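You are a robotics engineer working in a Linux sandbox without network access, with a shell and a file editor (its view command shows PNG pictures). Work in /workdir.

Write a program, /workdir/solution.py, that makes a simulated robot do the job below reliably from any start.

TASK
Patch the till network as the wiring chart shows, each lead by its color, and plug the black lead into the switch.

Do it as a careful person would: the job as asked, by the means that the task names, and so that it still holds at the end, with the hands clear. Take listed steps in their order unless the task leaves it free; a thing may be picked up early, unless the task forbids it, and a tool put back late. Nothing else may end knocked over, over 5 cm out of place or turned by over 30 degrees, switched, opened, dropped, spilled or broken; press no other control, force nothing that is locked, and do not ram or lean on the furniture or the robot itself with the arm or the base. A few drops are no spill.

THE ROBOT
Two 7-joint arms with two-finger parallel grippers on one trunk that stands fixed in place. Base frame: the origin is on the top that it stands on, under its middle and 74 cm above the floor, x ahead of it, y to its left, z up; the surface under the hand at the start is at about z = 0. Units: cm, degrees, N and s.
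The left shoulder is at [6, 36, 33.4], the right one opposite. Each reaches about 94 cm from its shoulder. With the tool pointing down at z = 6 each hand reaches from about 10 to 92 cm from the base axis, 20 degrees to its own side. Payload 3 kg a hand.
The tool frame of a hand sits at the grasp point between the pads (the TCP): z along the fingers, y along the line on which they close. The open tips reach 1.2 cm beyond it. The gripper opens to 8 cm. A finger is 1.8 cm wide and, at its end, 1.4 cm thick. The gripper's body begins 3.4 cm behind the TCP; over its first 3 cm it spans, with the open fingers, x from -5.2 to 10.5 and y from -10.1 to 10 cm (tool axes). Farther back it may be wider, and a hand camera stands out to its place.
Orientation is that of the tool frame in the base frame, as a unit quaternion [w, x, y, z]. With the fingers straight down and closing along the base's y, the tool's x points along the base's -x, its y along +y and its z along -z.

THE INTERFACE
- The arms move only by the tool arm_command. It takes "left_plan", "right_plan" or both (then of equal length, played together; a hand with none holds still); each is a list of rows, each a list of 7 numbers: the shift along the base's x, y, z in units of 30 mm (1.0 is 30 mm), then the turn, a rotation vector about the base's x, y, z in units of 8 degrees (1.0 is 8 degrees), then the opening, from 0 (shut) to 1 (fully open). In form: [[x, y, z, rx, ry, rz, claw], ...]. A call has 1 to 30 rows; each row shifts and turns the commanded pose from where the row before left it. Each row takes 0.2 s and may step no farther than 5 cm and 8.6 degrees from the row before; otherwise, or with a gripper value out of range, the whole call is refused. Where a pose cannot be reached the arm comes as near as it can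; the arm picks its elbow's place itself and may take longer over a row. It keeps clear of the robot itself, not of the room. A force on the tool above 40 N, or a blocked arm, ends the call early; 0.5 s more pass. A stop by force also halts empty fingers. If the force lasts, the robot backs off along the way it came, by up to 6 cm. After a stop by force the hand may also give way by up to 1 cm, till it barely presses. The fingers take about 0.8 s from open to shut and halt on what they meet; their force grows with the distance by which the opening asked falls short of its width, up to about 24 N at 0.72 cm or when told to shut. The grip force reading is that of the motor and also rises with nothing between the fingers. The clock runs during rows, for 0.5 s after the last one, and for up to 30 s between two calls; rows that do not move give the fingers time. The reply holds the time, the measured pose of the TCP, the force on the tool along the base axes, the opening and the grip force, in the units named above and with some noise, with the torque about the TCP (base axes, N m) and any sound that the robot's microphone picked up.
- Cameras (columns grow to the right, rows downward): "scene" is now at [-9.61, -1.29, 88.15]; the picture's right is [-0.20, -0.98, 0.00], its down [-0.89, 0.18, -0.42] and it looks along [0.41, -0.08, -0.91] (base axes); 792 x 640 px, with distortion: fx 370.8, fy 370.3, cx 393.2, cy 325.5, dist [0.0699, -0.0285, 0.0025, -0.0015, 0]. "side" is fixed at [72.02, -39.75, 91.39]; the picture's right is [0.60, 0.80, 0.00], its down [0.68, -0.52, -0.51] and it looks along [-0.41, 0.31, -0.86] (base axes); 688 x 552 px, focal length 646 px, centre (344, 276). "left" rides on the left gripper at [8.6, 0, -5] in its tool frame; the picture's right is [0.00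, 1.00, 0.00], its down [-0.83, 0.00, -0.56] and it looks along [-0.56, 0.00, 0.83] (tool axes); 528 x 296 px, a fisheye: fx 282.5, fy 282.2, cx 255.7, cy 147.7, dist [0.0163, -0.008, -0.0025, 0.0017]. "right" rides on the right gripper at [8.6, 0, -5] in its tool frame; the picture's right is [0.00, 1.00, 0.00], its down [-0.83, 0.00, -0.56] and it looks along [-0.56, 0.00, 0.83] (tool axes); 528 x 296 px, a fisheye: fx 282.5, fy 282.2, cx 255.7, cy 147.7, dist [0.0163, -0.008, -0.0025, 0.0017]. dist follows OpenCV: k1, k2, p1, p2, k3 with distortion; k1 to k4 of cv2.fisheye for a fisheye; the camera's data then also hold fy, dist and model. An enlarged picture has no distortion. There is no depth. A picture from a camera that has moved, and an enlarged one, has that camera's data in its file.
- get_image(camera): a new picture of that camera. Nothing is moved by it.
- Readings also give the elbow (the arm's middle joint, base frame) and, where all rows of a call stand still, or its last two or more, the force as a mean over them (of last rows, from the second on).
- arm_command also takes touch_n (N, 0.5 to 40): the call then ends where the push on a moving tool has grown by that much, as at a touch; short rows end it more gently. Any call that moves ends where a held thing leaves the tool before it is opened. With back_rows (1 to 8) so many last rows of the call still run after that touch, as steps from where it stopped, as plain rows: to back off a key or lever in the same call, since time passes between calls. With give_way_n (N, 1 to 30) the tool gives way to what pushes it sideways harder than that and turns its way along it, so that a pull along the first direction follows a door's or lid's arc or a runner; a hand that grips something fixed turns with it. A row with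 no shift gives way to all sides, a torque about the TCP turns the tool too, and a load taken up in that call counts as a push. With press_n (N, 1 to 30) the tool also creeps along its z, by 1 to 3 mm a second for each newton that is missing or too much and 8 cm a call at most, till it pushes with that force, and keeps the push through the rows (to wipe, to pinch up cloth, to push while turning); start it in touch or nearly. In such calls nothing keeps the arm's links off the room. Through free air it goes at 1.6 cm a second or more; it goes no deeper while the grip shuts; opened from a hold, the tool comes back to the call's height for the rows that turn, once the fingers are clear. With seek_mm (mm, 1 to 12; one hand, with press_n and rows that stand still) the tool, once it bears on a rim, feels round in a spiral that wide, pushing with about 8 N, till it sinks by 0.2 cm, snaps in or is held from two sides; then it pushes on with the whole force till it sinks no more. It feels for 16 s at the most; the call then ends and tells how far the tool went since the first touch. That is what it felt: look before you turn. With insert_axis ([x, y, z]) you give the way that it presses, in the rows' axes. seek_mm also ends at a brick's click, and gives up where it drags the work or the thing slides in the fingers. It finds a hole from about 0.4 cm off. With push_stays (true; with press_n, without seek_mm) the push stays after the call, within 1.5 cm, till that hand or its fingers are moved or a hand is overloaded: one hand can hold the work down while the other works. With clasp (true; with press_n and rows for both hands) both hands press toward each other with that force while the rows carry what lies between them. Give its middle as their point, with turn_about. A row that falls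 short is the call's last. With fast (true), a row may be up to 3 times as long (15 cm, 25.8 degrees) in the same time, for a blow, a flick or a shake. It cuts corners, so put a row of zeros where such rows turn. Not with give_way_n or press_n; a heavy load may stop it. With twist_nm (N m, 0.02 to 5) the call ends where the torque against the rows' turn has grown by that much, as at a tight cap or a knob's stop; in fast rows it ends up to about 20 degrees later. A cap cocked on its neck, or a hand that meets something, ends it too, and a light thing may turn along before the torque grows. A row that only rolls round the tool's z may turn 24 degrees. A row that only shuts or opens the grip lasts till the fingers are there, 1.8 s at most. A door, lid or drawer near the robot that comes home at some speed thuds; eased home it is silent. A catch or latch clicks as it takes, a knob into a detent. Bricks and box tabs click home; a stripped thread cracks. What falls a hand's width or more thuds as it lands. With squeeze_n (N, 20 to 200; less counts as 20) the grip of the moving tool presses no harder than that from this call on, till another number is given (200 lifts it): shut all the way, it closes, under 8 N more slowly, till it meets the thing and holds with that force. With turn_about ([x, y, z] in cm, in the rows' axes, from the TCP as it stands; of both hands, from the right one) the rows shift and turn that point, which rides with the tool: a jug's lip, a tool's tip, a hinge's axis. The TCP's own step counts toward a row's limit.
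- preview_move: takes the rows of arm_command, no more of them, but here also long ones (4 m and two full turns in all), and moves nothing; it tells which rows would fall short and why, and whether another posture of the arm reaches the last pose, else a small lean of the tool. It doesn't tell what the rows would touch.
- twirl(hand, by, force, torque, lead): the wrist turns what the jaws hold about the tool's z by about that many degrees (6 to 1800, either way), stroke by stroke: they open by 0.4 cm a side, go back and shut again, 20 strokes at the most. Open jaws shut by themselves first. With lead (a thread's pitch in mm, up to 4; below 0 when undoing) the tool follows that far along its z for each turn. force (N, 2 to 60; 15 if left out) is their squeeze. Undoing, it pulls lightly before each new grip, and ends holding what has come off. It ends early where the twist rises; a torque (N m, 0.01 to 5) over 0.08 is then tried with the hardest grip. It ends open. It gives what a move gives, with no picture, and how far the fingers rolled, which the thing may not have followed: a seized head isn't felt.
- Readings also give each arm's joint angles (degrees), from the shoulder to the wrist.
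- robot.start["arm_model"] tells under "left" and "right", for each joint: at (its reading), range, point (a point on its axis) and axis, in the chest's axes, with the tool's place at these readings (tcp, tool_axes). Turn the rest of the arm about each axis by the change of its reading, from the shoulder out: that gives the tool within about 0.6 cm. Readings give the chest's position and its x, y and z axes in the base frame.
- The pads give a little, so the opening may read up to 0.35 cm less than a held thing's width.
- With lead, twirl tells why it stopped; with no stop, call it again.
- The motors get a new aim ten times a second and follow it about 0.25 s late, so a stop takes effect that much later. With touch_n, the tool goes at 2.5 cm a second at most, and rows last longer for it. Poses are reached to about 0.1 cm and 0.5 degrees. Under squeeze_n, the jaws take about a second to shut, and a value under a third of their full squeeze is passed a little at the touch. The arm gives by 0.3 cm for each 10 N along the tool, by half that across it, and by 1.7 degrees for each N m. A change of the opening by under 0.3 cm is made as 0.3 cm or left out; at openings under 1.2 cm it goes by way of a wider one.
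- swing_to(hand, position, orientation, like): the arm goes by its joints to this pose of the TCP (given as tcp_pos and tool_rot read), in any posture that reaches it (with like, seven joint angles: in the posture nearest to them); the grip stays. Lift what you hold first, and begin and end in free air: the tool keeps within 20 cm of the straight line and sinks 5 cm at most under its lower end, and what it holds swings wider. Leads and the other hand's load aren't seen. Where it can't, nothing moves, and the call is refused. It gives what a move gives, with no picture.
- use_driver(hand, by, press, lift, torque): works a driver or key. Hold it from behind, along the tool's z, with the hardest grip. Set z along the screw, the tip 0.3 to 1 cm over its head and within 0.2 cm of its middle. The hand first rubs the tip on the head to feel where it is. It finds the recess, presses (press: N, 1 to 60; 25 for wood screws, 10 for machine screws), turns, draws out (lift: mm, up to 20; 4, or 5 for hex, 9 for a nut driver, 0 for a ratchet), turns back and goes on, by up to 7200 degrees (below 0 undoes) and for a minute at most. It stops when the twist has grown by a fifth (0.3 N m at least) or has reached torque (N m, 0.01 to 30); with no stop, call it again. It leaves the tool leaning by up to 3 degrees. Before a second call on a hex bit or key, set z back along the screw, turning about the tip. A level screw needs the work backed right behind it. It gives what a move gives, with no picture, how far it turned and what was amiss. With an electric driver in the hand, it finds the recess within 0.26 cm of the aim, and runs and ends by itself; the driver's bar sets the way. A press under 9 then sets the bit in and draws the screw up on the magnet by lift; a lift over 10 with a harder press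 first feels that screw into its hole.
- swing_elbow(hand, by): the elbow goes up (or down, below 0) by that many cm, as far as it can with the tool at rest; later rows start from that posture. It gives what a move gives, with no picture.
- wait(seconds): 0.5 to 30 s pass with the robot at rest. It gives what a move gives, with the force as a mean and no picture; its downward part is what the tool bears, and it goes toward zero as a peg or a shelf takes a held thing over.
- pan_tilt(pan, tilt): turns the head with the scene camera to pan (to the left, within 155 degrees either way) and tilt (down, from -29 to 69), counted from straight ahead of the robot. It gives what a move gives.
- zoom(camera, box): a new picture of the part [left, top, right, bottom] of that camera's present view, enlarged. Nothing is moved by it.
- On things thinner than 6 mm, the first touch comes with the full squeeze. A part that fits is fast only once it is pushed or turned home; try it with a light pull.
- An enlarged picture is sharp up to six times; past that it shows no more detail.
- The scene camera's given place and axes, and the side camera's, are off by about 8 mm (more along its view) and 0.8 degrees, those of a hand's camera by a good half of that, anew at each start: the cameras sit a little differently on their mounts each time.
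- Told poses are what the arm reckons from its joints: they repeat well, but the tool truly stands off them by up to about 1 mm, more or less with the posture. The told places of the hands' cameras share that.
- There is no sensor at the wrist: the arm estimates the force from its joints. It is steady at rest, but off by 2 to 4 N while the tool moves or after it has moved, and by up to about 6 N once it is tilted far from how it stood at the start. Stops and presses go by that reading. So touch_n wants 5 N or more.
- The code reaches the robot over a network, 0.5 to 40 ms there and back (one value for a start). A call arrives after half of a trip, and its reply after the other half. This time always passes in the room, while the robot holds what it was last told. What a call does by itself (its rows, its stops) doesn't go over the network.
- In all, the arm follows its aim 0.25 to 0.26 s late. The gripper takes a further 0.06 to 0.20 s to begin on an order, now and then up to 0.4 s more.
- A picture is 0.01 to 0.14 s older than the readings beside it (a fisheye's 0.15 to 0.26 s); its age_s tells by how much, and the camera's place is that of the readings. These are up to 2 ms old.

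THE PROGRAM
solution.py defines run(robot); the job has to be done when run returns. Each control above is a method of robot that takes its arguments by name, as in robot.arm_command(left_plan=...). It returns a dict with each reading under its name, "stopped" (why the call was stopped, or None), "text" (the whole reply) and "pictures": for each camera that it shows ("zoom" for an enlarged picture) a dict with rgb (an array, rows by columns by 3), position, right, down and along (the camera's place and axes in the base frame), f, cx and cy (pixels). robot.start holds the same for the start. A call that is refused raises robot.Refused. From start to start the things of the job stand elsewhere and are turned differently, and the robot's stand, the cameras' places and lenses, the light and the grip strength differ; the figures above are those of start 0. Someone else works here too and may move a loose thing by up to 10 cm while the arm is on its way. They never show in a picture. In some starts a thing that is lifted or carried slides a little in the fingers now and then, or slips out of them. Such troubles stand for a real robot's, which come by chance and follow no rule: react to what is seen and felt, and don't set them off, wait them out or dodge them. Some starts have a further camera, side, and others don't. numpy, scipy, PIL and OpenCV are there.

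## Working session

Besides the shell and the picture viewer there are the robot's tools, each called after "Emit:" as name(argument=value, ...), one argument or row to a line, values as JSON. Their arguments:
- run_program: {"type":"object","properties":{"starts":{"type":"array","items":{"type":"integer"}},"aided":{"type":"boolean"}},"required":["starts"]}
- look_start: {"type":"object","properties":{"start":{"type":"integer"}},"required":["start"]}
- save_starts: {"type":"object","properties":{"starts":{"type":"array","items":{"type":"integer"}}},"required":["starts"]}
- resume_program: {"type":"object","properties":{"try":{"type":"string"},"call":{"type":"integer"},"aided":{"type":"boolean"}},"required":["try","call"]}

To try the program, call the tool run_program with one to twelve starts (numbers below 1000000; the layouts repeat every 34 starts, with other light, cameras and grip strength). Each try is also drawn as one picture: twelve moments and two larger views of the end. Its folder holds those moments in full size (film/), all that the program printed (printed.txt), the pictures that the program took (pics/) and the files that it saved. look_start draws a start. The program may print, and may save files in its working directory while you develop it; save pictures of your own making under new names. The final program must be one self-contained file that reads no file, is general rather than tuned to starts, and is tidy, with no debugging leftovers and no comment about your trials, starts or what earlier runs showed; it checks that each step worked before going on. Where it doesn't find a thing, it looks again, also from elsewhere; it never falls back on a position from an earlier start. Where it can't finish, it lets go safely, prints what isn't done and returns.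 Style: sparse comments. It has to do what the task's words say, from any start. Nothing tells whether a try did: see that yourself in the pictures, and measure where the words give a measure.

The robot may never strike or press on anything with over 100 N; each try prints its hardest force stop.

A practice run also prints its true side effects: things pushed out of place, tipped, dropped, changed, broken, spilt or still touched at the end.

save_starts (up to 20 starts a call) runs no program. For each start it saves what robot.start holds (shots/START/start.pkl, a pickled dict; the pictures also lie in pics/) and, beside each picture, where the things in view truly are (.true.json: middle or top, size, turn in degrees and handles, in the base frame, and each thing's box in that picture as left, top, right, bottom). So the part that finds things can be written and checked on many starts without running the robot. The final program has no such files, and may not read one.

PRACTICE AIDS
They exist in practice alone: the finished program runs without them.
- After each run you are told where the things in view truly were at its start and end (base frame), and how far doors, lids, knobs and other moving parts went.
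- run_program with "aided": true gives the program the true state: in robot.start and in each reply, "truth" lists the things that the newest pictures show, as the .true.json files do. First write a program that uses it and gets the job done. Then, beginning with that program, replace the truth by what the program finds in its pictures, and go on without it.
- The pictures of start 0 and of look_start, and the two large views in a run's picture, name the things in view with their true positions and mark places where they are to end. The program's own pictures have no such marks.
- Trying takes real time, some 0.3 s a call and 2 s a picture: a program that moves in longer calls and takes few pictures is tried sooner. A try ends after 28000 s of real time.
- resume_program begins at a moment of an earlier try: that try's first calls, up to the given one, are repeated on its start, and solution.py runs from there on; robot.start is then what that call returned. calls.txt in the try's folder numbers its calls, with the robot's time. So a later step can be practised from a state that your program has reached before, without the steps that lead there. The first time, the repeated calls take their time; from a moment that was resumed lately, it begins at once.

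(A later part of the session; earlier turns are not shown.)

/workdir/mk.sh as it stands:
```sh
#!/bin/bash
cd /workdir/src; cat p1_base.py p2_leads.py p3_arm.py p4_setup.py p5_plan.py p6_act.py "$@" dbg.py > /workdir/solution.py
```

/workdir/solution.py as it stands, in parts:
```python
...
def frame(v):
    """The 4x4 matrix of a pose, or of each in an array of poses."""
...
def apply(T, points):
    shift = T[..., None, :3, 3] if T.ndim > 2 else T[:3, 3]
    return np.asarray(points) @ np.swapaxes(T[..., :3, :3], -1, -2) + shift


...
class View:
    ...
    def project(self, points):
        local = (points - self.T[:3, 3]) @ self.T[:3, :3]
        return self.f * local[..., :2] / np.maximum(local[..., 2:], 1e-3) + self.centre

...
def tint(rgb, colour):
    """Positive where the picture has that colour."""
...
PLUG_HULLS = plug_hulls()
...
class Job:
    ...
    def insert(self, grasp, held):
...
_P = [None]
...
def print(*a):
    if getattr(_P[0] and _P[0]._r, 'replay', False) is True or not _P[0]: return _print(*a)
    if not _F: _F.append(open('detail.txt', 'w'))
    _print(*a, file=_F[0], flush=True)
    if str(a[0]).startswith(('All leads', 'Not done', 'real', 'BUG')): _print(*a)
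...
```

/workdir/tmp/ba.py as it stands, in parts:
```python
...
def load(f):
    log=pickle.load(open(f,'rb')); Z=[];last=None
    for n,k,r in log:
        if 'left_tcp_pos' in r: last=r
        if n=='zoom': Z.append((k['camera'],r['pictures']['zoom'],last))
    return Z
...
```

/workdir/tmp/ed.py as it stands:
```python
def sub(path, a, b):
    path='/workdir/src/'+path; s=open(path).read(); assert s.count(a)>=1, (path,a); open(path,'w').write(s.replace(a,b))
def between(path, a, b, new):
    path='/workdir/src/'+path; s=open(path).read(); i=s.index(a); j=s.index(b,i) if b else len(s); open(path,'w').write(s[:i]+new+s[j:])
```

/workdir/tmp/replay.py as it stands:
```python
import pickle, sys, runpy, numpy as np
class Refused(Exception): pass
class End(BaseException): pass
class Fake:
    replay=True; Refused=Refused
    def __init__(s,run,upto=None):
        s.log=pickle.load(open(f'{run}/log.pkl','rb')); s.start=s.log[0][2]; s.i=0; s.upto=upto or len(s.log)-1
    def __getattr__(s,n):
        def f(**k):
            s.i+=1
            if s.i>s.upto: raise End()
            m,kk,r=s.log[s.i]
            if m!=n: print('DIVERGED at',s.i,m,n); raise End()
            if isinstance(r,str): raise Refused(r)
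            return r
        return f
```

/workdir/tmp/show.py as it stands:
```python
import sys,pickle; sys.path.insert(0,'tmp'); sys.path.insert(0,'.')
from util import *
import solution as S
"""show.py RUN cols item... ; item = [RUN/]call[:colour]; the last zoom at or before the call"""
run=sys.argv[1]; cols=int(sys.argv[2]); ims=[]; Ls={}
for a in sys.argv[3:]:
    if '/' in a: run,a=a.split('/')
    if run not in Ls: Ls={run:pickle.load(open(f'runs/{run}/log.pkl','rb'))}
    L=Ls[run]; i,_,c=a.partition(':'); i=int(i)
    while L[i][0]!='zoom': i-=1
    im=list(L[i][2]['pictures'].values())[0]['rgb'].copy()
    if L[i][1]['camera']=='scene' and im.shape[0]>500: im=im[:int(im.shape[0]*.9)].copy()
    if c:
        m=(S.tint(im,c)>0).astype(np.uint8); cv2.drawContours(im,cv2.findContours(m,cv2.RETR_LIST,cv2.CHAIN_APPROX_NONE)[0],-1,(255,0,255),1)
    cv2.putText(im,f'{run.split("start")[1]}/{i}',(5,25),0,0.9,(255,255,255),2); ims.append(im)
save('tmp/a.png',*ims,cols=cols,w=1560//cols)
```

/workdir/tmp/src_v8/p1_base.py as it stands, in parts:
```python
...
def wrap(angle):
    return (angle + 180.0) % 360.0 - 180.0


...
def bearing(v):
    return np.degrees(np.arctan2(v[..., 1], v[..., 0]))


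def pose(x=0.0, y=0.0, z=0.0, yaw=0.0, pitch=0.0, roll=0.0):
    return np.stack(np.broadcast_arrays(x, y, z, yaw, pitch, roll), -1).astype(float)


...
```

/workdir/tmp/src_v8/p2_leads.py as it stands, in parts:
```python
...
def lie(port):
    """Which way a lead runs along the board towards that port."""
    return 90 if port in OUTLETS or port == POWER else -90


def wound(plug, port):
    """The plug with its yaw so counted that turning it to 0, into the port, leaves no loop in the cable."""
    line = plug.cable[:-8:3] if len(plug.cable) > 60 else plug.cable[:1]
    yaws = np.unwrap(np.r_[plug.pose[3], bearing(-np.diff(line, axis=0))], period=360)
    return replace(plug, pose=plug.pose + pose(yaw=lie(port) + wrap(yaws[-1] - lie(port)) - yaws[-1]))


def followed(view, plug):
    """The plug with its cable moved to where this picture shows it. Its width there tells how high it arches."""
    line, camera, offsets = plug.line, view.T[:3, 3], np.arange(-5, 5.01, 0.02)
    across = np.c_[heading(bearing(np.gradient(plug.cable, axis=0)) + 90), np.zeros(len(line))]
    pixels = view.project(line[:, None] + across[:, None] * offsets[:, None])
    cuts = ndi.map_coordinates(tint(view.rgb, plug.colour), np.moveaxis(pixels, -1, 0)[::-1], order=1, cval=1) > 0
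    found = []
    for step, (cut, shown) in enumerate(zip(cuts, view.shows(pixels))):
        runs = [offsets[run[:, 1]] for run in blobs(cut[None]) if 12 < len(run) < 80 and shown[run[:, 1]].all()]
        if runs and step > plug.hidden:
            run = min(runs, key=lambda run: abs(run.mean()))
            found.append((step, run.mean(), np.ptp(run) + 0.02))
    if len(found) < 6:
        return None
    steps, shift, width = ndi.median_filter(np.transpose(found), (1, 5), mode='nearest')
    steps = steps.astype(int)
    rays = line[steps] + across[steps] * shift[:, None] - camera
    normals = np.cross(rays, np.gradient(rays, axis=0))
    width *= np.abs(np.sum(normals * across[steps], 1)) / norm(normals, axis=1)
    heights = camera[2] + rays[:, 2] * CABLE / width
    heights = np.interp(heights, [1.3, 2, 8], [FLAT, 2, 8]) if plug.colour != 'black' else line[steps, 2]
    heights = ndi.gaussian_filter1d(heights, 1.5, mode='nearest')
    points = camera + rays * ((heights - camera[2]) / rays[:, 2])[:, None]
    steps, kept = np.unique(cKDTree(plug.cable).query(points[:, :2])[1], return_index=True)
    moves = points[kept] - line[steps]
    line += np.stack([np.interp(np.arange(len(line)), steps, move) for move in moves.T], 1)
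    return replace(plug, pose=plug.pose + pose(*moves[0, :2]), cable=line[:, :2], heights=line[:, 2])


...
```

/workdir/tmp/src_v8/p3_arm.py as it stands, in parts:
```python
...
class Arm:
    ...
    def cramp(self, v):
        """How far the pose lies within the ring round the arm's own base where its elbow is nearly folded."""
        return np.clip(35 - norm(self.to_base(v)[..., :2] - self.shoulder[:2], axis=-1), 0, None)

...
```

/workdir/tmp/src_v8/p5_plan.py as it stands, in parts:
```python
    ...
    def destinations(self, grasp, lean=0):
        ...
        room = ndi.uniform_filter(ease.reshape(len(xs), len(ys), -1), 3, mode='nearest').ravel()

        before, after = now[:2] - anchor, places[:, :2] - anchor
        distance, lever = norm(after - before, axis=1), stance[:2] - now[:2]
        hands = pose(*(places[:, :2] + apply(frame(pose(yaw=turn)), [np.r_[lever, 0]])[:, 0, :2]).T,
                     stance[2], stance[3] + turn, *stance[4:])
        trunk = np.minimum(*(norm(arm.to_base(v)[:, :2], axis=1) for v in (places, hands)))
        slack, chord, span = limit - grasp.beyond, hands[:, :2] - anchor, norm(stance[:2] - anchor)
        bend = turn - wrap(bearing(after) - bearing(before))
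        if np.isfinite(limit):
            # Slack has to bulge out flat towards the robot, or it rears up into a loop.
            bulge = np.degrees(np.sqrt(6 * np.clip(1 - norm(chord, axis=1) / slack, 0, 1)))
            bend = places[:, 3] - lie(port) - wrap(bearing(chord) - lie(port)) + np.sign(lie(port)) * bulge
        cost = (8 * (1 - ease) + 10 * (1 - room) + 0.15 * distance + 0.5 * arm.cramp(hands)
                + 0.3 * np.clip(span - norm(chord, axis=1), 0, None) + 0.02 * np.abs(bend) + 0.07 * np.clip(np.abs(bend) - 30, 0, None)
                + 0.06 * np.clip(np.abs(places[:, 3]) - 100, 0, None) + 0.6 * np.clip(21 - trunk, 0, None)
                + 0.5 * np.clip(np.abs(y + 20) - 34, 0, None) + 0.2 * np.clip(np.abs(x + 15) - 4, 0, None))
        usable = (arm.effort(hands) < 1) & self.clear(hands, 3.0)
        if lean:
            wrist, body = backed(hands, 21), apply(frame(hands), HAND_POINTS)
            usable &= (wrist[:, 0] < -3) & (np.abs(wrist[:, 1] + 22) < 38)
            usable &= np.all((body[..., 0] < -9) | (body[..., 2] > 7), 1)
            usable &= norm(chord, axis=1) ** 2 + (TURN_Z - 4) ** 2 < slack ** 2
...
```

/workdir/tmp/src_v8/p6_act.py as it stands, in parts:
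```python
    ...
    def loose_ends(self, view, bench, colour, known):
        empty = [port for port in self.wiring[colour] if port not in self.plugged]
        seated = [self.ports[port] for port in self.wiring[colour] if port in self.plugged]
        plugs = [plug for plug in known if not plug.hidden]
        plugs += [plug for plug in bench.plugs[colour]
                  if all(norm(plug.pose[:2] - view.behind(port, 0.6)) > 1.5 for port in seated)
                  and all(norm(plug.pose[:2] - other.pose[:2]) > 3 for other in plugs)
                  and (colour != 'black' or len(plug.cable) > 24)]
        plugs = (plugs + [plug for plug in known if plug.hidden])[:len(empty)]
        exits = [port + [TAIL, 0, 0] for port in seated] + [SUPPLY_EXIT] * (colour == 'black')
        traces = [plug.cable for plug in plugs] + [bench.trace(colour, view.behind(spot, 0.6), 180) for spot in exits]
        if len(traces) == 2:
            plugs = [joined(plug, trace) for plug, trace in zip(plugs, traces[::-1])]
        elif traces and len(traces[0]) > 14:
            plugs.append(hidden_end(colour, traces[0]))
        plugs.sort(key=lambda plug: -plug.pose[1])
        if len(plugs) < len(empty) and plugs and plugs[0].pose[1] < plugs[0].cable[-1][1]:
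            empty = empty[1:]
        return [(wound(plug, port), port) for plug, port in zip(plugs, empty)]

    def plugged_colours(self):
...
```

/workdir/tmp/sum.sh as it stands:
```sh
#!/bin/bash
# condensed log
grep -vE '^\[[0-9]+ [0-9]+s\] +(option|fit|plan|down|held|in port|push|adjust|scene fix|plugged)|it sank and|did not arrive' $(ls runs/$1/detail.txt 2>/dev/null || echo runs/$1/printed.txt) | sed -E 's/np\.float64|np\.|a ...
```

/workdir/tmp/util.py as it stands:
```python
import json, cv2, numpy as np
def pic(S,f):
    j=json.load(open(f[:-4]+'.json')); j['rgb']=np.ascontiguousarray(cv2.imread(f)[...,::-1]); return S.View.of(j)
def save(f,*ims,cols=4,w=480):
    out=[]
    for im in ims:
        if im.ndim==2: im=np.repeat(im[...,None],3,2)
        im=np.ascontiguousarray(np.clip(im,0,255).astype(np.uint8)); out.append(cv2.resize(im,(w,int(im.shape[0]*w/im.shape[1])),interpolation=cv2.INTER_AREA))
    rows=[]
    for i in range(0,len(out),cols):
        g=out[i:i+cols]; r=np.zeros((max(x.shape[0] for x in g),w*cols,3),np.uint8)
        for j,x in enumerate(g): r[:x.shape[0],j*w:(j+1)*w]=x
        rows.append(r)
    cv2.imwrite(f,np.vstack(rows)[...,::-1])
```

```bash
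cd /workdir; tmp/sum.sh 034_start41 130 | grep -v snagged | sed -n 95,220p; python3 tmp/show.py 034_start41 4 482 545 602 715 830 950 1060 1180 1300 1400 1450 1486
```

```text
[761 1431s] DO green 1 plug right [-17. -46. 1. -21. 0. 0.] False
[772 1443s] width 1.33
[773 1445s] destinations 0 200 [-19. -40. 103.] 4.7 0.96
[784 1470s] DO green 1 plug right [-18. -42. 1. 136. 0. 0.] True
the green plug lies on its side
[794 1497s] DO green 1 turn right [ -10. -43. 1. -128. 0. 0.] False
[805 1510s] width 0.38
[806 1513s] destinations -66.0 200 [ -5. -10. -370.] 80.7 0.00
[859 1593s] DO green 1 slide right [-3. -4. 1. 0. 8. 0.] False
the green cable is no longer there
[884 1638s] DO green 1 slide right [-3. -4. 1. 0. 8. 0.] False
the green cable is no longer there
[909 1684s] DO green 1 slide left [ -4. -5. 1. -20. 15. 0.] False
 # 920  7 (left hand): the force on the tool changed by as much as was asked []
 # 921  1 (left hand): the force on the tool changed by as much as was asked []
[924 1705s] slid [-3.33 -0.02 -0.02] [-2.69 0.57 4.7 ]
[928 1724s] DO green 1 cable right [-7. 0. 1. -7. 0. 0.] False
[940 1739s] width 0.38
[941 1741s] destinations 0 200 [-5. 6. 21.] 23.1 0.41
[953 1771s] DO green 1 plug right [ -5. 5. 2. -12. 0. 5.] True
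the green plug lies on its side
[966 1800s] DO green 1 turn left [ -14. -1. 1. -282. 0. 0.] False
[978 1815s] width 0.38
[979 1817s] destinations 66.0 200 [-17. 0. 69.] 22.8 0.36
[997 1817s] destinations 55.0 200 [-15. -2. 69.] 12.9 0.51
[1015 1817s] destinations -66.0 27 [-9. -2. 39.] 12.5 0.44
[1042 1875s] DO green 1 plug right [-21. -20. 2. -0. -20. 0.] False
[1053 1889s] width 1.33
[1054 1891s] destinations 0 200 [-11. -54. 240.] 33.1 0.00
[1065 1928s] DO green 1 cable right [-14. -45. 1. -33. 0. 0.] False
[1076 1941s] width 0.41
[1077 1943s] destinations 0 200 [-25. -56. 569.] 82.1 0.00
[1088 1971s] DO green 1 plug right [-13. -34. 2. 131. 0. 0.] True
[1099 1986s] width 1.45
[1101 1988s] destinations 0 200 [-17. -40. 114.] 3.2 1.00
 # 1103  7 (right hand): the force on the tool changed by as much as was asked []
[1113 2019s] DO green 1 plug right [-16. -37. 2. 150. 0. 0.] True
[1124 2034s] width 1.91
[1125 2036s] destinations 0 200 [-19. -42. 120.] 3.2 1.00
[1136 2065s] DO green 1 slide right [ -9. -41. 1. 0. 0. 0.] False
 # 1146  6 (right hand): the force on the tool changed by as much as was asked []
 # 1147  1 (right hand): the force on the tool changed by as much as was asked []
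[1149 2082s] slid [-5. -0.17 -0.01] [-1.7 -0.14 2.4 ]
[1152 2098s] DO green 1 plug left [-18. -37. 1. -35. 0. 0.] False
[1164 2113s] width 1.86
[1165 2115s] destinations 0 200 [ -7. -20. -191.] 40.0 0.00
[1177 2149s] DO green 1 turn right [ -3. -19. 1. 3. 0. 0.] False
[1188 2167s] width 0.0
[1189 2169s] destinations -66.0 200 [-27. -48. 214.] 32.8 0.00
[1202 2213s] DO black 8 plug right [ -5. -46. 1. 7. 0. 0.] True
[1213 2225s] width 1.42
[1222 2241s] depth 1.036 pitch 0 True [ 1.54 -0.04 0.06 -0.41 -0.95 0.15] [-2.05 0.07 -0.1 ] []
[1226 2257s] DO green 1 cable left [ -4. -26. 2. -209. -25. 0.] False
the green lead cannot be taken that way
[1237 2285s] DO green 1 slide right [ -4. -27. 1. 0. 8. 0.] False
 # 1247  4 (right hand): the force on the tool changed by as much as was asked []
the fingers did not get down to the green lead
[1251 2315s] DO green 1 cable right [ -8. -22. 1. 24. 0. 0.] False
[1263 2330s] width 0.0
[1264 2331s] destinations 0 200 [-11. -6. 64.] 9.9 0.59
[1276 2356s] DO green 1 cable left [ -8. -22. 2. -141. -25. 0.] False
the green lead cannot be taken that way
[1288 2377s] DO green 1 plug right [ -7. -22. 2. 124. -10. -5.] True
 # 1299  7 (right hand): the force on the tool changed by as much as was asked []
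 # 1300  1 (right hand): the force on the tool changed by as much as was asked []
the fingers did not get down to the green lead
[1304 2414s] DO green 1 cable left [ -3. -26. 2. -191. -25. 0.] False
[1316 2431s] width 0.0
[1317 2432s] destinations 0 200 [-19. -34. 120.] 10.6 0.54
[1329 2459s] DO green 1 plug left [ -7. -23. 2. -44. 0. 5.] False
[1341 2474s] width 1.86
[1342 2476s] destinations 0 200 [-11. -4. 28.] 7.0 0.74
 # 1344  11 (left hand): the force on the tool changed by as much as was asked []
 # 1348  2 (left hand): the force on the tool changed by as much as was asked []
[1355 2510s] DO green 1 plug left [ -12. -18. 2. -206. 0. 0.] False
[1367 2524s] width 1.33
[1368 2526s] destinations 0 200 [-13. -6. -75.] 16.8 0.26
[1380 2558s] DO green 1 plug left [ -14. -8. 2. -101. 0. 0.] False
the fingers did not get down to the green lead
[1395 2589s] DO green 1 cable left [ -13. -4. 1. -131. 0. 0.] False
the green lead cannot be taken that way
[1407 2615s] DO green 1 cable right [-10. -3. 1. -0. -12. 0.] False
[1419 2632s] width 0.41
[1420 2634s] destinations 0 200 [-19. -40. 139.] 11.4 0.63
[1432 2678s] DO green 1 plug right [-15. -38. 2. -41. 0. 0.] False
[1443 2690s] width 1.51
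[1444 2692s] destinations 0 200 [ -7. -58. -105.] 15.1 0.22
[1455 2725s] DO green 1 plug right [-12. -46. 2. -24. 0. 0.] False
[1466 2737s] width 1.51
[1467 2739s] destinations 0 200 [ -7. -58. -106.] 12.2 0.37
[1478 2768s] DO green 1 plug right [ -6. -53. 1. -138. -10. 0.] True
the green lead cannot be taken that way
Not done: green in PRINTER
real 3660 cpu 173 calls 1487
```

View /workdir/tmp/a.png

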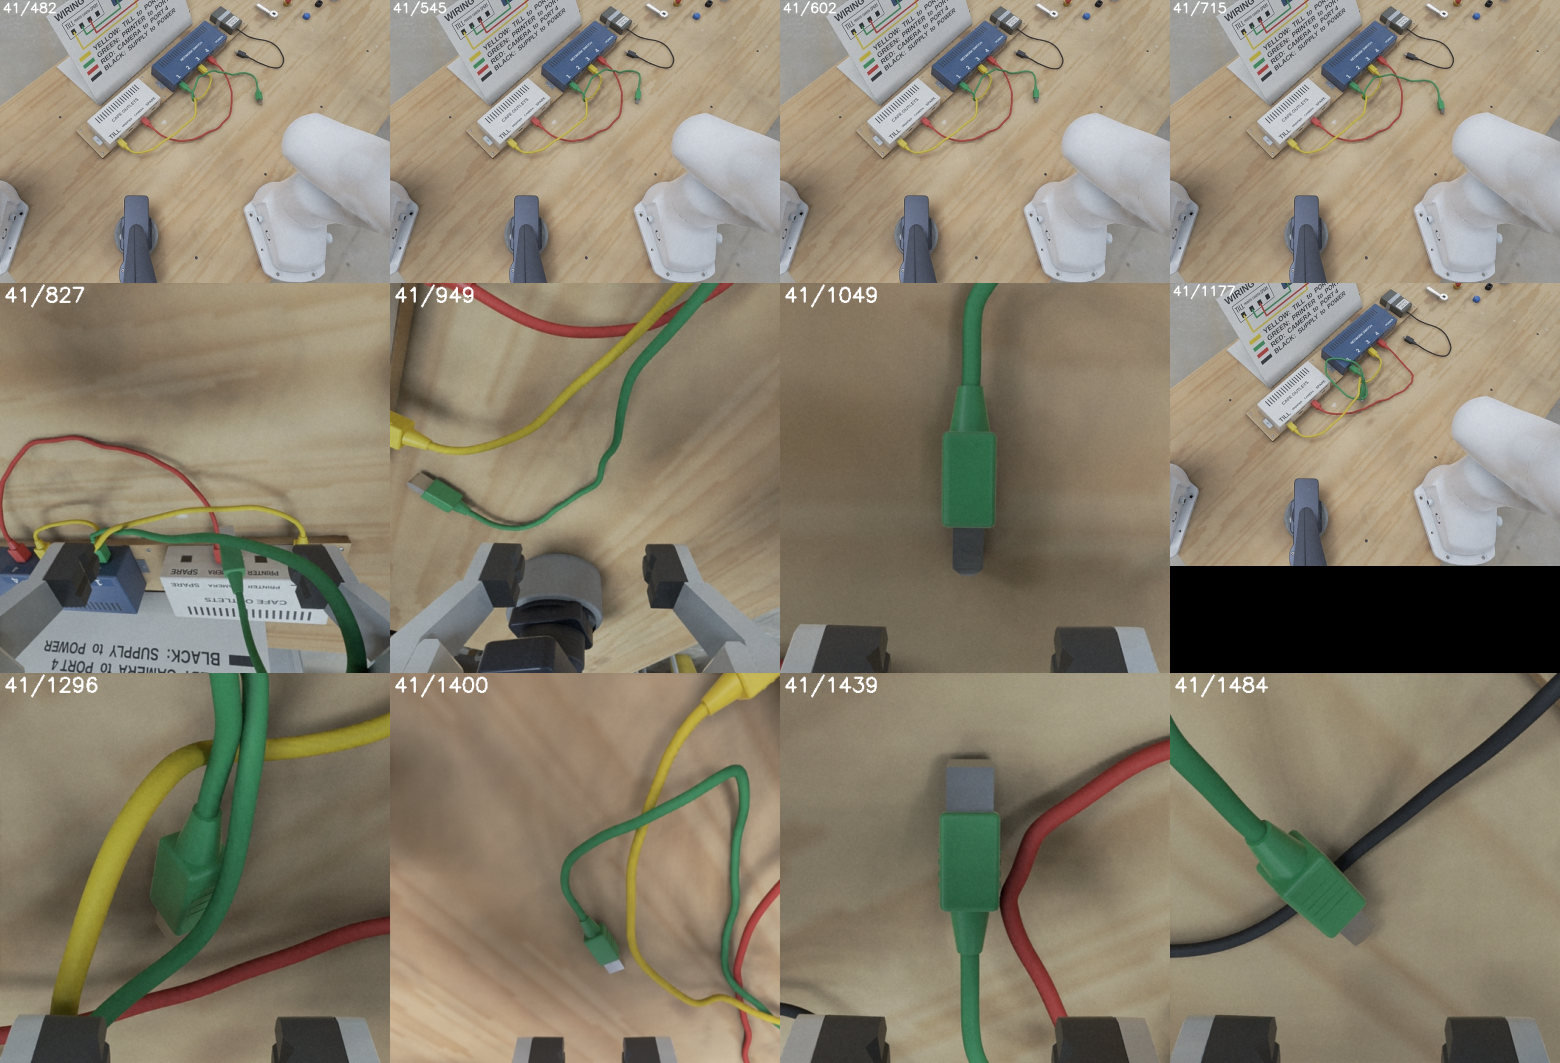

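```bash
cd /workdir; tmp/sum.sh 034_start36 130 | grep -v snagged | tail -42; python3 tmp/show.py 034_start36 3 289:black 293:black 299:black 305:black 320:black 480:black
```

```text
[84 128s] destinations 0 200 [-11. -46. -86.] 14.5 0.33
[96 155s] DO red 7 plug left [ -8. -42. 2. -51. 0. 9.] True
[108 172s] width 1.43
 # 109  5 (left hand): the held thing left the tool []
[114 190s] DO red 7 cable left [-11. -38. 1. -54. 0. 0.] False
[126 206s] width 0.37
[127 209s] destinations 0 200 [ -7. -38. -6.] 4.0 1.00
[139 238s] DO red 7 plug left [-10. -41. 1. -55. 0. 0.] True
[151 254s] width 1.43
[160 268s] depth 1.41 pitch 0 True [ 1.91 -0.05 0.07 -0.33 -0.84 0.8 ] [-3.2 0.9 -1.3] []
[165 286s] DO yellow 6 plug left [-15. -36. 2. -91. 0. 0.] True
[177 303s] width 1.4
[186 318s] depth 1.347 pitch 0 True [ 1.85 -0.05 0.11 -0.04 -1.95 1.36] [-1.5 -0.4 -0.7] []
[191 337s] DO yellow 0 plug right [-13. 4. 1. 76. 0. 0.] True
[203 354s] width 1.43
[212 370s] depth 1.255 pitch 0 True [ 1.75 0.02 0.07 -0.09 -1.57 -0.36] [-3.2 0.5 0.5] []
[217 389s] DO green 1 plug right [-22. 2. 2. 97. 14. 0.] True
[229 404s] width 1.43
[238 423s] depth 1.3 pitch 0 True [ 1.8 -0.03 0.03 0.09 -1.45 -0.41] [-2.1 -1.2 1.5] []
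[243 443s] DO green 4 plug left [-17. -41. 2. -83. 14. 0.] True
[255 456s] width 1.43
[264 476s] depth 1.472 pitch 0 True [ 1.97 -0.01 -0. -0.32 -2.27 1.45] [-3.9 2.7 2.1] []
[301 540s] DO black 8 cable right [ -3. -55. 1. 31. 0. 0.] False
the black cable is no longer there
no way is seen to take a lead (black)
no way is seen to take a lead (black)
no way is seen to take a lead (black)
no way is seen to take a lead (black)
no way is seen to take a lead (black)
no way is seen to take a lead (black)
no way is seen to take a lead (black)
no way is seen to take a lead (black)
no way is seen to take a lead (black)
no way is seen to take a lead (black)
no way is seen to take a lead (black)
no way is seen to take a lead (black)
[476 844s] DO black 8 cable right [ -7. -58. 1. 50. -12. 0.] False
the black cable is no longer there
[495 879s] DO black 8 cable right [ -7. -58. 1. -115. 0. 0.] False
the black cable is no longer there
Not done: black in POWER
real 855 cpu 62 calls 502
```

View /workdir/tmp/a.png

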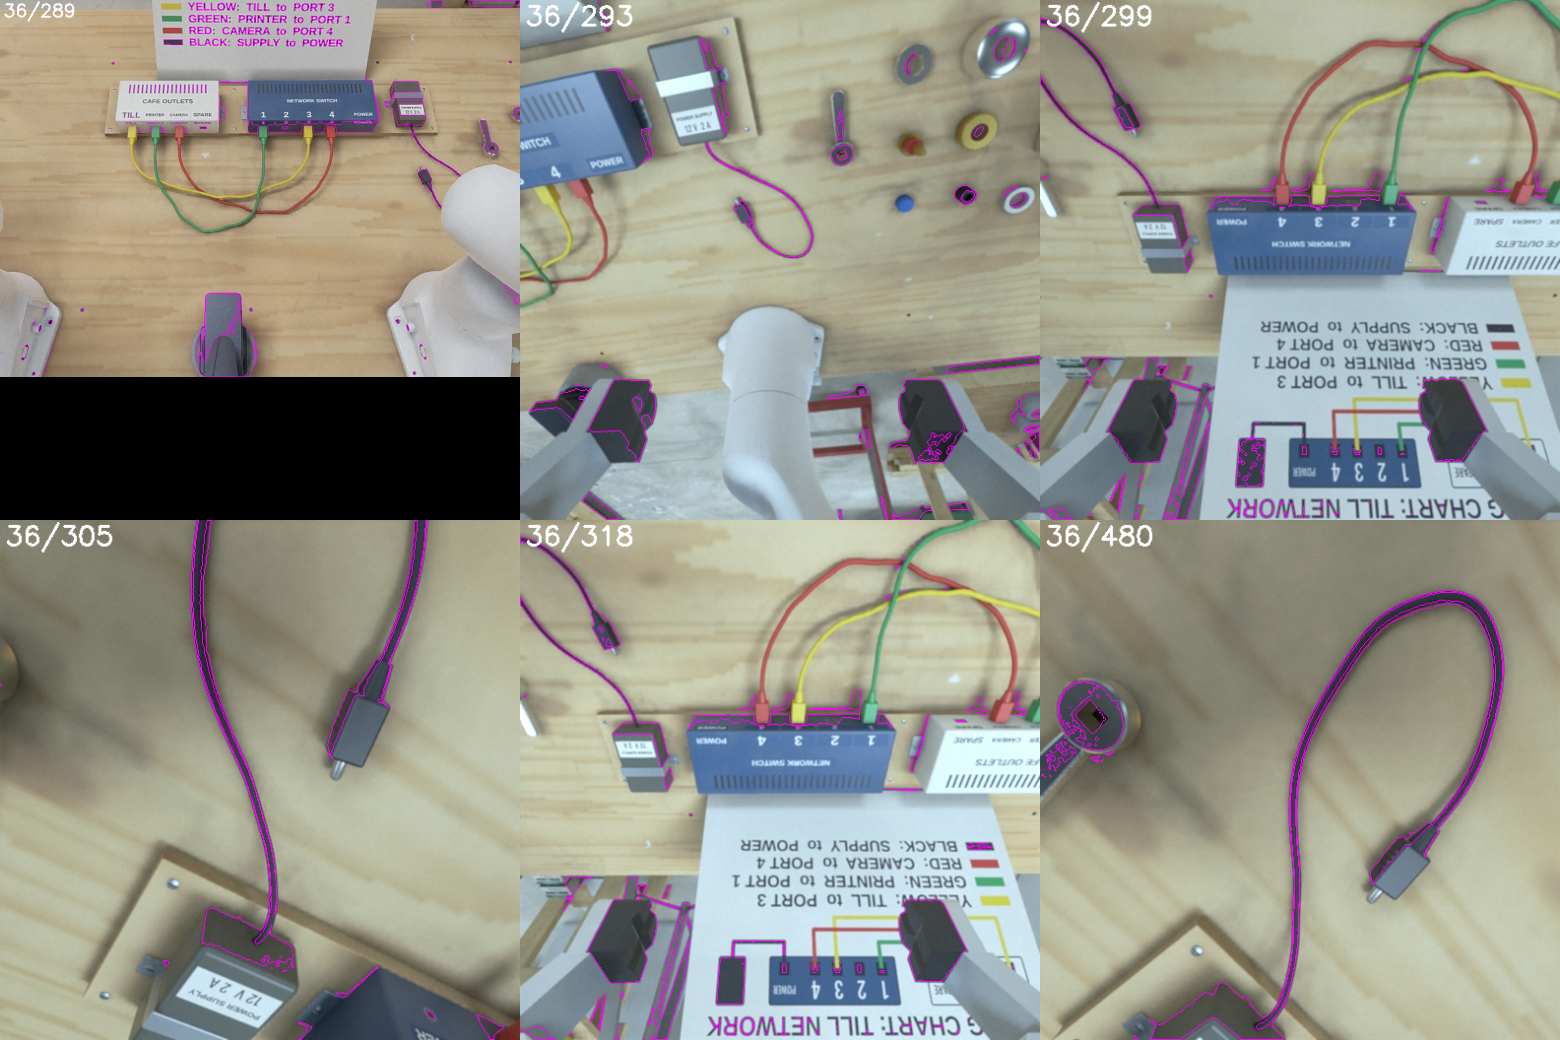

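```bash
cd /workdir; ls runs | sed 's/_start.*//' | uniq -c | tr '\n' ' '; du -sh runs tmp; df -h /workdir | tail -1; ls shots | tr '\n' ' '; cat tmp/util.py; cat tmp/cab_lib.py; cat tmp/ed.py
```

```text
      1 003       1 004       1 005       1 006       1 007       4 008       4 009       1 010       1 011       1 012       1 013       1 014       1 015       4 016      12 017       1 018       1 019       1 020       1 021       1 022       1 023      12 024       4 025       1 026       1 027       1 028      12 029       1 030       1 031       1 032       1 033      12 034 8.3G	runs
1.2G	tmp
/dev/vda        252G   12G   71G  14% /
0 1 10 11 12 13 14 15 16 17 18 19 2 20 21 22 23 24 25 26 27 28 29 3 30 31 32 33 4 5 6 7 8 9 import json, cv2, numpy as np
def pic(S,f):
    j=json.load(open(f[:-4]+'.json')); j['rgb']=np.ascontiguousarray(cv2.imread(f)[...,::-1]); return S.View.of(j)
def save(f,*ims,cols=4,w=480):
    out=[]
    for im in ims:
        if im.ndim==2: im=np.repeat(im[...,None],3,2)
        im=np.ascontiguousarray(np.clip(im,0,255).astype(np.uint8)); out.append(cv2.resize(im,(w,int(im.shape[0]*w/im.shape[1])),interpolation=cv2.INTER_AREA))
    rows=[]
    for i in range(0,len(out),cols):
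        g=out[i:i+cols]; r=np.zeros((max(x.shape[0] for x in g),w*cols,3),np.uint8)
        for j,x in enumerate(g): r[:x.shape[0],j*w:(j+1)*w]=x
        rows.append(r)
    cv2.imwrite(f,np.vstack(rows)[...,::-1])
"""cab_lib.py RUN... : stores the hand views of cable grasps in tmp/lib/cab_RUN.pkl"""
import sys, importlib.util, io, contextlib, pickle; sys.path.insert(0,'tmp')
from replay import *
for run in sys.argv[1:]:
    sp=importlib.util.spec_from_file_location('S',f'runs/{run}/solution.py'); S=importlib.util.module_from_spec(sp); sys.modules['S']=S; sp.loader.exec_module(S)
    out=[]; LA=S.Job.look_again; LK=S.Arm.look; last=[None]
    def look(s,z): last[0]=LK(s,z); return last[0]
    def la(s,g,zoom):
        try: return LA(s,g,zoom)
        finally:
            if g.kind!='plug':
                v=last[0]; out.append(dict(call=len(S._P[0].log)-1,kind=g.kind,zoom=zoom,rgb=v.rgb,f=v.f,centre=v.centre,T=v.T,colour=g.plug.colour,cable=g.plug.cable,hand=g.hand,pose=g.plug.pose,hidden=g.plug.hidden))
    S.Job.look_again=la; S.Arm.look=look
    r=Fake('runs/'+run,10**6)
    try:
        with contextlib.redirect_stdout(io.StringIO()): S.run(r)
    except Exception as e: print(run,repr(e)[:100])
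    pickle.dump(out,open(f'tmp/lib/cab_{run}.pkl','wb')); print(run,len(out))
def sub(path, a, b):
    path='/workdir/src/'+path; s=open(path).read(); assert s.count(a)>=1, (path,a); open(path,'w').write(s.replace(a,b))
def between(path, a, b, new):
    path='/workdir/src/'+path; s=open(path).read(); i=s.index(a); j=s.index(b,i) if b else len(s); open(path,'w').write(s[:i]+new+s[j:])
```

```bash
cd /workdir; cat > tmp/blk_lib.py <<'E'
"""blk_lib.py RUN... : stores the views in which the black plug was fitted, in tmp/lib/blk_RUN.pkl"""
import sys, importlib.util, io, contextlib, pickle; sys.path.insert(0,'tmp')
from replay import *
for run in sys.argv[1:]:
    sp=importlib.util.spec_from_file_location('S',f'runs/{run}/solution.py'); S=importlib.util.module_from_spec(sp); sys.modules['S']=S; sp.loader.exec_module(S)
    out=[]; F=S.fit_plug
    def fp(view,colour,*a,**k):
        r=F(view,colour,*a,**k)
        if colour=='black': out.append(dict(call=len(S._P[0].log)-1,view=(view.rgb,view.f,view.centre,view.T),a=a,k=k,r=r,who=sys._getframe(1).f_code.co_name))
        return r
    S.fit_plug=fp
    r=Fake('runs/'+run,10**6)
    try:
        with contextlib.redirect_stdout(io.StringIO()): S.run(r)
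    except BaseException as e: print(run,repr(e)[:100])
    pickle.dump(out,open(f'tmp/lib/blk_{run}.pkl','wb')); print(run,len(out),flush=True)
E
(python3 tmp/blk_lib.py $(ls runs | grep -E '^(034|024)') > tmp/b1.txt 2>&1 &) ; python3 tmp/blk_lib.py $(ls runs | grep -E '^(029|017)') > tmp/b2.txt 2>&1 &
sleep 570; cat tmp/b1.txt tmp/b2.txt
```

```text
024_start12 7
024_start13 0
024_start14 5
024_start15 5
024_start16 0
024_start19 5
024_start29 4
024_start4 5
024_start5 4
024_start6 5
024_start7 0
024_start9 5
034_start34 5
034_start35 5
034_start36 0
034_start37 5
034_start38 5
017_start10 5
017_start17 5
017_start18 5
017_start2 5
017_start24 5
017_start27 5
017_start29 5
017_start3 5
numpy/linalg/_linalg.py:2431: RuntimeWarning: invalid value encountered in det
  r = _umath_linalg.det(a, signature=signature)
017_start4 LinAlgError('SVD did not converge')
017_start4 0
017_start7 10
017_start8 8
017_start9 4
029_start20 5
```

```bash
cd /workdir; python3 - <<'E'
import sys; sys.path.insert(0,'tmp')
from ed import *
between('p2_leads.py','def wound(plug, port):','def followed','''def wound(plug, port, tied):
    """The plug with its yaw so counted that turning it to 0, into the port, leaves no loop in the cable."""
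    whole = len(plug.cable) > 60
    line, usual = plug.cable[:-8:3] if whole else plug.cable[:1], lie(port) * (1.5 if whole and tied else 1)
    yaws = np.unwrap(np.r_[plug.pose[3], bearing(-np.diff(line, axis=0))], period=360)
    return replace(plug, pose=plug.pose + pose(yaw=usual + wrap(yaws[-1] - usual) - yaws[-1]))


''')
sub('p5_plan.py','''        bend = turn - wrap(bearing(after) - bearing(before))
        if np.isfinite(limit):
            # Slack has to bulge out flat towards the robot, or it rears up into a loop.
            bulge = np.degrees(np.sqrt(6 * np.clip(1 - norm(chord, axis=1) / slack, 0, 1)))
            bend = places[:, 3] - lie(port) - wrap(bearing(chord) - lie(port)) + np.sign(lie(port)) * bulge
        cost = (8 * (1 - ease) + 10 * (1 - room) + 0.15 * distance + 0.5 * arm.cramp(hands)
''','''        bend, kink = turn - wrap(bearing(after) - bearing(before)), 0
        if np.isfinite(limit):
            # Slack has to bulge out flat towards the robot, or it rears up into a loop.
            side, course = np.sign(lie(port)), wrap(bearing(chord) - 180)
            bulge = side * np.degrees(np.sqrt(6 * np.clip(1 - norm(chord, axis=1) / slack, 0, 1)))
            bend, kink = places[:, 3] - (180 * side + course - bulge), side * (course + bulge)
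        cost = (8 * (1 - ease) + 10 * (1 - room) + 0.15 * distance + 0.5 * arm.cramp(hands) + 0.25 * np.clip(kink - 70, 0, None)
''')
sub('p6_act.py','''        return [(wound(plug, port), port) for plug, port in zip(plugs, empty)]
''','''        # After several tries, a loop in the cable is put up with.
        return [(wound(plug, port, bool(exits)) if self.tries(port) < 5 else plug, port) for plug, port in zip(plugs, empty)]

    def tries(self, port):
        return sum(tried.port == port for tried, _ in self.history)
''')
E
./mk.sh; sleep 420; cat tmp/b1.txt tmp/b2.txt | tr '\n' ' '; pgrep -f blk_lib
```

```text
024_start12 7 024_start13 0 024_start14 5 024_start15 5 024_start16 0 024_start19 5 024_start29 4 024_start4 5 024_start5 4 024_start6 5 024_start7 0 024_start9 5 034_start34 5 034_start35 5 034_start36 0 034_start37 5 034_start38 5 034_start39 5 034_start40 5 034_start41 End() 034_start41 0 034_start42 5 034_start47 5 034_start48 5 034_start50 5 017_start10 5 017_start17 5 017_start18 5 017_start2 5 017_start24 5 017_start27 5 017_start29 5 017_start3 5 
numpy/linalg/_linalg.py:2431: RuntimeWarning: invalid value encountered in det   r = _umath_linalg.det(a, signature=signature) 017_start4 LinAlgError('SVD did not converge') 017_start4 0 017_start7 10 017_start8 8 017_start9 4 029_start20 5 029_start21 10 029_start22 5 029_start23 5 029_start25 5 029_start26 5 029_start28 5 029_start30 5 029_start31 5 029_start32 5 029_start33 5 11126
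```

```bash
cd /workdir; cat > tmp/t_blk.py <<'E'
import sys,glob,pickle; sys.path.insert(0,'tmp'); sys.path.insert(0,'.')
import solution as S, numpy as np, cv2
rows=[]
for f in sorted(glob.glob('tmp/lib/blk_*.pkl')):
    for d in pickle.load(open(f,'rb')):
        if d['who']!='look_again' or d['r'][1]<0.5: continue
        v=S.View(*d['view']); p=d['r'][0]
        log=np.log(cv2.GaussianBlur(v.rgb.astype(np.float32),(0,0),0.8)+8); warm,gold=log[...,0]-log[...,1],log[...,1]-log[...,2]
        wood=(warm+gold>0.22)&(warm+gold<0.9); level=np.median(log[...,0][wood]); w0,g0=np.median(warm[wood]),np.median(gold[wood])
        hull=np.zeros(warm.shape,np.uint8); cv2.fillConvexPoly(hull,cv2.convexHull(v.project(S.apply(S.frame(p),S.PLUG_HULLS[0])).astype(np.int32)),1)
        inner=cv2.erode(hull,np.ones((7,7)))>0; dark=level-log.max(-1)
        if inner.sum()<50: continue
        lit=inner&(dark<=np.percentile(dark[inner],30)); dim=inner&(dark>=np.percentile(dark[inner],92))
        ring=(cv2.dilate(hull,np.ones((25,25)))>0)&~(cv2.dilate(hull,np.ones((9,9)))>0)&(S.tint(v.rgb,'black')<0)&(warm+gold>0.1)
        sh=ring&(dark>=np.percentile(dark[ring],93))
        q=lambda m:(np.median(dark[m]),np.median(warm[m]),np.median(gold[m]))
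        print(f[12:-4].ljust(12),d['call'],'wood %.2f %.2f %.2f (%.2f)'%(level,w0,g0,wood.mean()),'| lit %.2f %.2f %.2f'%q(lit),'| dim %.2f %.2f %.2f'%q(dim),'| shade %.2f %.2f %.2f'%q(sh),'m %.2f'%d['r'][1])
        break
L=pickle.load(open('runs/034_start36/log.pkl','rb'))
for c,pts in ((305,[(365,212),(338,200),(330,250),(100,100)]),(480,[(368,352),(345,340),(200,100)])):
    im=L[c][2]['pictures']['zoom']['rgb']; k=im.shape[1]/520
    log=np.log(cv2.GaussianBlur(im.astype(np.float32),(0,0),0.8)+8); warm,gold=log[...,0]-log[...,1],log[...,1]-log[...,2]
    wood=(warm+gold>0.22)&(warm+gold<0.9); level=np.median(log[...,0][wood]); print(c,level,np.median(warm[wood]),np.median(gold[wood]),wood.mean(),np.percentile(warm+gold,[10,50,90]))
    for x,y in pts: x,y=int(x*k),int(y*k); print('  ',level-log[y,x].max(),warm[y,x],gold[y,x])
E
python3 tmp/t_blk.py
```

```text
017_start10  290 wood 5.21 0.11 0.17 (0.82) | lit 0.69 -0.05 -0.10 | dim 1.14 0.02 -0.02 | shade 0.38 0.10 0.14 m 0.75
017_start17  313 wood 5.16 0.14 0.17 (0.90) | lit 0.65 -0.02 -0.09 | dim 1.03 0.03 -0.05 | shade 0.39 0.14 0.16 m 0.78
017_start18  473 wood 5.08 0.11 0.19 (0.81) | lit 0.66 -0.06 -0.08 | dim 1.11 0.02 0.01 | shade 0.39 0.10 0.18 m 0.62
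017_start2   263 wood 5.13 0.14 0.20 (0.96) | lit 0.84 -0.01 -0.08 | dim 1.06 0.03 -0.02 | shade 0.44 0.14 0.18 m 0.89
017_start24  288 wood 5.20 0.13 0.19 (0.88) | lit 0.67 -0.03 -0.08 | dim 1.12 0.04 0.01 | shade 0.35 0.12 0.17 m 0.72
017_start27  394 wood 5.01 0.12 0.15 (0.79) | lit 0.55 -0.05 -0.12 | dim 1.07 0.03 -0.03 | shade 0.32 0.10 0.14 m 0.65
017_start29  744 wood 5.10 0.10 0.16 (0.63) | lit 0.52 -0.06 -0.11 | dim 1.03 0.02 -0.03 | shade 0.30 0.10 0.14 m 0.79
017_start3   330 wood 5.19 0.14 0.23 (0.87) | lit 0.64 -0.02 -0.03 | dim 1.14 0.06 0.03 | shade 0.38 0.15 0.24 m 0.78
017_start7   935 wood 5.10 0.16 0.24 (0.92) | lit 0.59 0.00 -0.02 | dim 1.18 0.10 0.09 | shade 0.59 0.18 0.26 m 0.73
017_start8   321 wood 5.32 0.14 0.19 (0.88) | lit 0.63 -0.01 -0.07 | dim 1.15 0.07 0.00 | shade 0.38 0.14 0.17 m 0.78
017_start9   792 wood 5.22 0.16 0.21 (0.87) | lit 0.80 -0.00 -0.06 | dim 1.19 0.07 0.02 | shade 0.36 0.14 0.19 m 0.75
024_start12  353 wood 5.11 0.11 0.16 (0.63) | lit 0.26 -0.07 -0.12 | dim 1.11 0.02 -0.03 | shade 0.30 0.08 0.11 m 0.93
024_start14  266 wood 4.95 0.09 0.17 (0.78) | lit 0.62 -0.08 -0.10 | dim 1.15 0.00 -0.00 | shade 0.36 0.07 0.15 m 0.86
024_start15  312 wood 5.22 0.09 0.19 (0.74) | lit 0.49 -0.06 -0.06 | dim 1.04 0.01 0.01 | shade 0.29 0.08 0.18 m 0.80
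024_start19  353 wood 5.11 0.12 0.18 (0.87) | lit 0.54 -0.05 -0.09 | dim 1.06 0.03 -0.00 | shade 0.35 0.12 0.18 m 0.79
024_start29  319 wood 5.16 0.09 0.16 (0.61) | lit 0.56 -0.07 -0.11 | dim 1.06 0.01 -0.02 | shade 0.32 0.09 0.13 m 0.75
024_start4   862 wood 5.03 0.12 0.21 (0.92) | lit 0.78 -0.03 -0.05 | dim 1.20 0.04 0.02 | shade 0.45 0.11 0.18 m 0.56
024_start5   401 wood 5.38 0.11 0.24 (0.94) | lit 0.61 -0.03 -0.02 | dim 1.13 0.05 0.06 | shade 0.33 0.12 0.20 m 0.85
024_start6   282 wood 4.99 0.12 0.18 (0.82) | lit 0.58 -0.04 -0.08 | dim 1.18 0.04 -0.00 | shade 0.33 0.12 0.17 m 0.79
024_start9   335 wood 5.21 0.16 0.21 (0.87) | lit 0.74 -0.00 -0.05 | dim 1.15 0.07 0.02 | shade 0.34 0.14 0.19 m 0.82
029_start20  467 wood 5.06 0.12 0.23 (0.87) | lit 0.50 -0.04 -0.03 | dim 1.13 0.02 0.03 | shade 0.37 0.10 0.20 m 0.76
029_start21  335 wood 4.83 0.15 0.24 (0.95) | lit 0.68 -0.01 -0.02 | dim 0.95 0.02 0.00 | shade 0.33 0.15 0.24 m 0.97
029_start22  268 wood 5.07 0.13 0.21 (0.91) | lit 0.60 -0.02 -0.06 | dim 1.06 0.05 0.01 | shade 0.31 0.14 0.19 m 0.82
029_start23  286 wood 5.30 0.16 0.21 (0.88) | lit 0.69 0.00 -0.05 | dim 1.12 0.07 0.02 | shade 0.31 0.15 0.18 m 0.83
029_start25  278 wood 5.17 0.12 0.17 (0.88) | lit 0.45 -0.04 -0.09 | dim 1.09 0.04 -0.03 | shade 0.38 0.12 0.15 m 0.71
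029_start26  556 wood 5.01 0.10 0.18 (0.83) | lit 0.44 -0.06 -0.07 | dim 1.08 0.02 0.00 | shade 0.30 0.09 0.17 m 0.79
029_start28  273 wood 5.20 0.17 0.23 (0.92) | lit 0.62 0.01 -0.03 | dim 1.12 0.08 0.03 | shade 0.38 0.16 0.21 m 0.76
029_start30  348 wood 5.20 0.13 0.14 (0.84) | lit 0.57 -0.03 -0.13 | dim 1.12 0.05 -0.04 | shade 0.34 0.11 0.12 m 0.68
029_start31  303 wood 5.19 0.13 0.17 (0.85) | lit 0.51 -0.03 -0.10 | dim 1.10 0.04 -0.03 | shade 0.34 0.12 0.15 m 0.71
029_start32  264 wood 5.15 0.16 0.23 (0.87) | lit 0.65 -0.01 -0.04 | dim 1.18 0.07 0.03 | shade 0.37 0.15 0.21 m 0.75
029_start33  329 wood 5.27 0.12 0.21 (0.89) | lit 0.52 -0.04 -0.06 | dim 1.10 0.04 0.03 | shade 0.37 0.11 0.19 m 0.75
029_start7   300 wood 5.08 0.16 0.24 (0.86) | lit 0.67 -0.00 -0.02 | dim 1.16 0.08 0.05 | shade 0.37 0.15 0.24 m 0.78
034_start34  309 wood 4.80 0.09 0.16 (0.68) | lit 0.52 -0.08 -0.11 | dim 0.94 -0.04 -0.07 | shade 0.33 0.08 0.17 m 0.78
034_start35  326 wood 5.22 0.13 0.18 (0.80) | lit 0.65 -0.03 -0.08 | dim 1.11 0.04 -0.00 | shade 0.35 0.12 0.17 m 0.82
034_start37  282 wood 5.10 0.14 0.17 (0.87) | lit 0.61 -0.03 -0.09 | dim 1.18 0.06 -0.00 | shade 0.35 0.15 0.18 m 0.79
034_start38  391 wood 5.32 0.12 0.24 (0.93) | lit 0.65 -0.02 -0.02 | dim 1.08 0.05 0.04 | shade 0.32 0.12 0.21 m 0.81
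034_start39  287 wood 5.11 0.10 0.14 (0.26) | lit 0.39 -0.08 -0.14 | dim 1.06 0.02 -0.05 | shade 0.26 0.09 0.11 m 0.75
034_start40  252 wood 5.29 0.13 0.23 (0.79) | lit 0.62 -0.02 -0.03 | dim 1.05 0.06 0.03 | shade 0.37 0.14 0.21 m 0.73
034_start42  327 wood 5.05 0.15 0.20 (0.87) | lit 0.64 -0.01 -0.06 | dim 1.17 0.07 0.01 | shade 0.39 0.14 0.18 m 0.78
034_start47  380 wood 5.09 0.13 0.20 (0.84) | lit 0.69 -0.04 -0.07 | dim 1.14 0.03 0.02 | shade 0.36 0.11 0.18 m 0.78
034_start48  248 wood 5.12 0.13 0.22 (0.85) | lit 0.68 -0.02 -0.04 | dim 1.18 0.06 0.03 | shade 0.42 0.12 0.20 m 0.81
034_start50  390 wood 5.14 0.10 0.16 (0.74) | lit 0.45 -0.07 -0.11 | dim 1.09 0.02 -0.02 | shade 0.31 0.10 0.14 m 0.73
305 4.8424864 0.057735443 0.19373465 0.04528595615243342 [-0.05  0.15  0.2 ]
   0.04350376 -0.15078878 -0.10788107
   0.69943523 0.00015497208 0.09624243
   -0.13969469 0.0012655258 0.122113705
   -0.045469284 0.004731655 0.15293598
480 4.931776 0.053890467 0.18218899 0.044055612947658404 [0.1  0.15 0.19]
   -0.09404278 -0.13885117 -0.113339424
   0.8056388 -0.0013122559 0.073476315
   0.048368454 0.010940075 0.12931442
```

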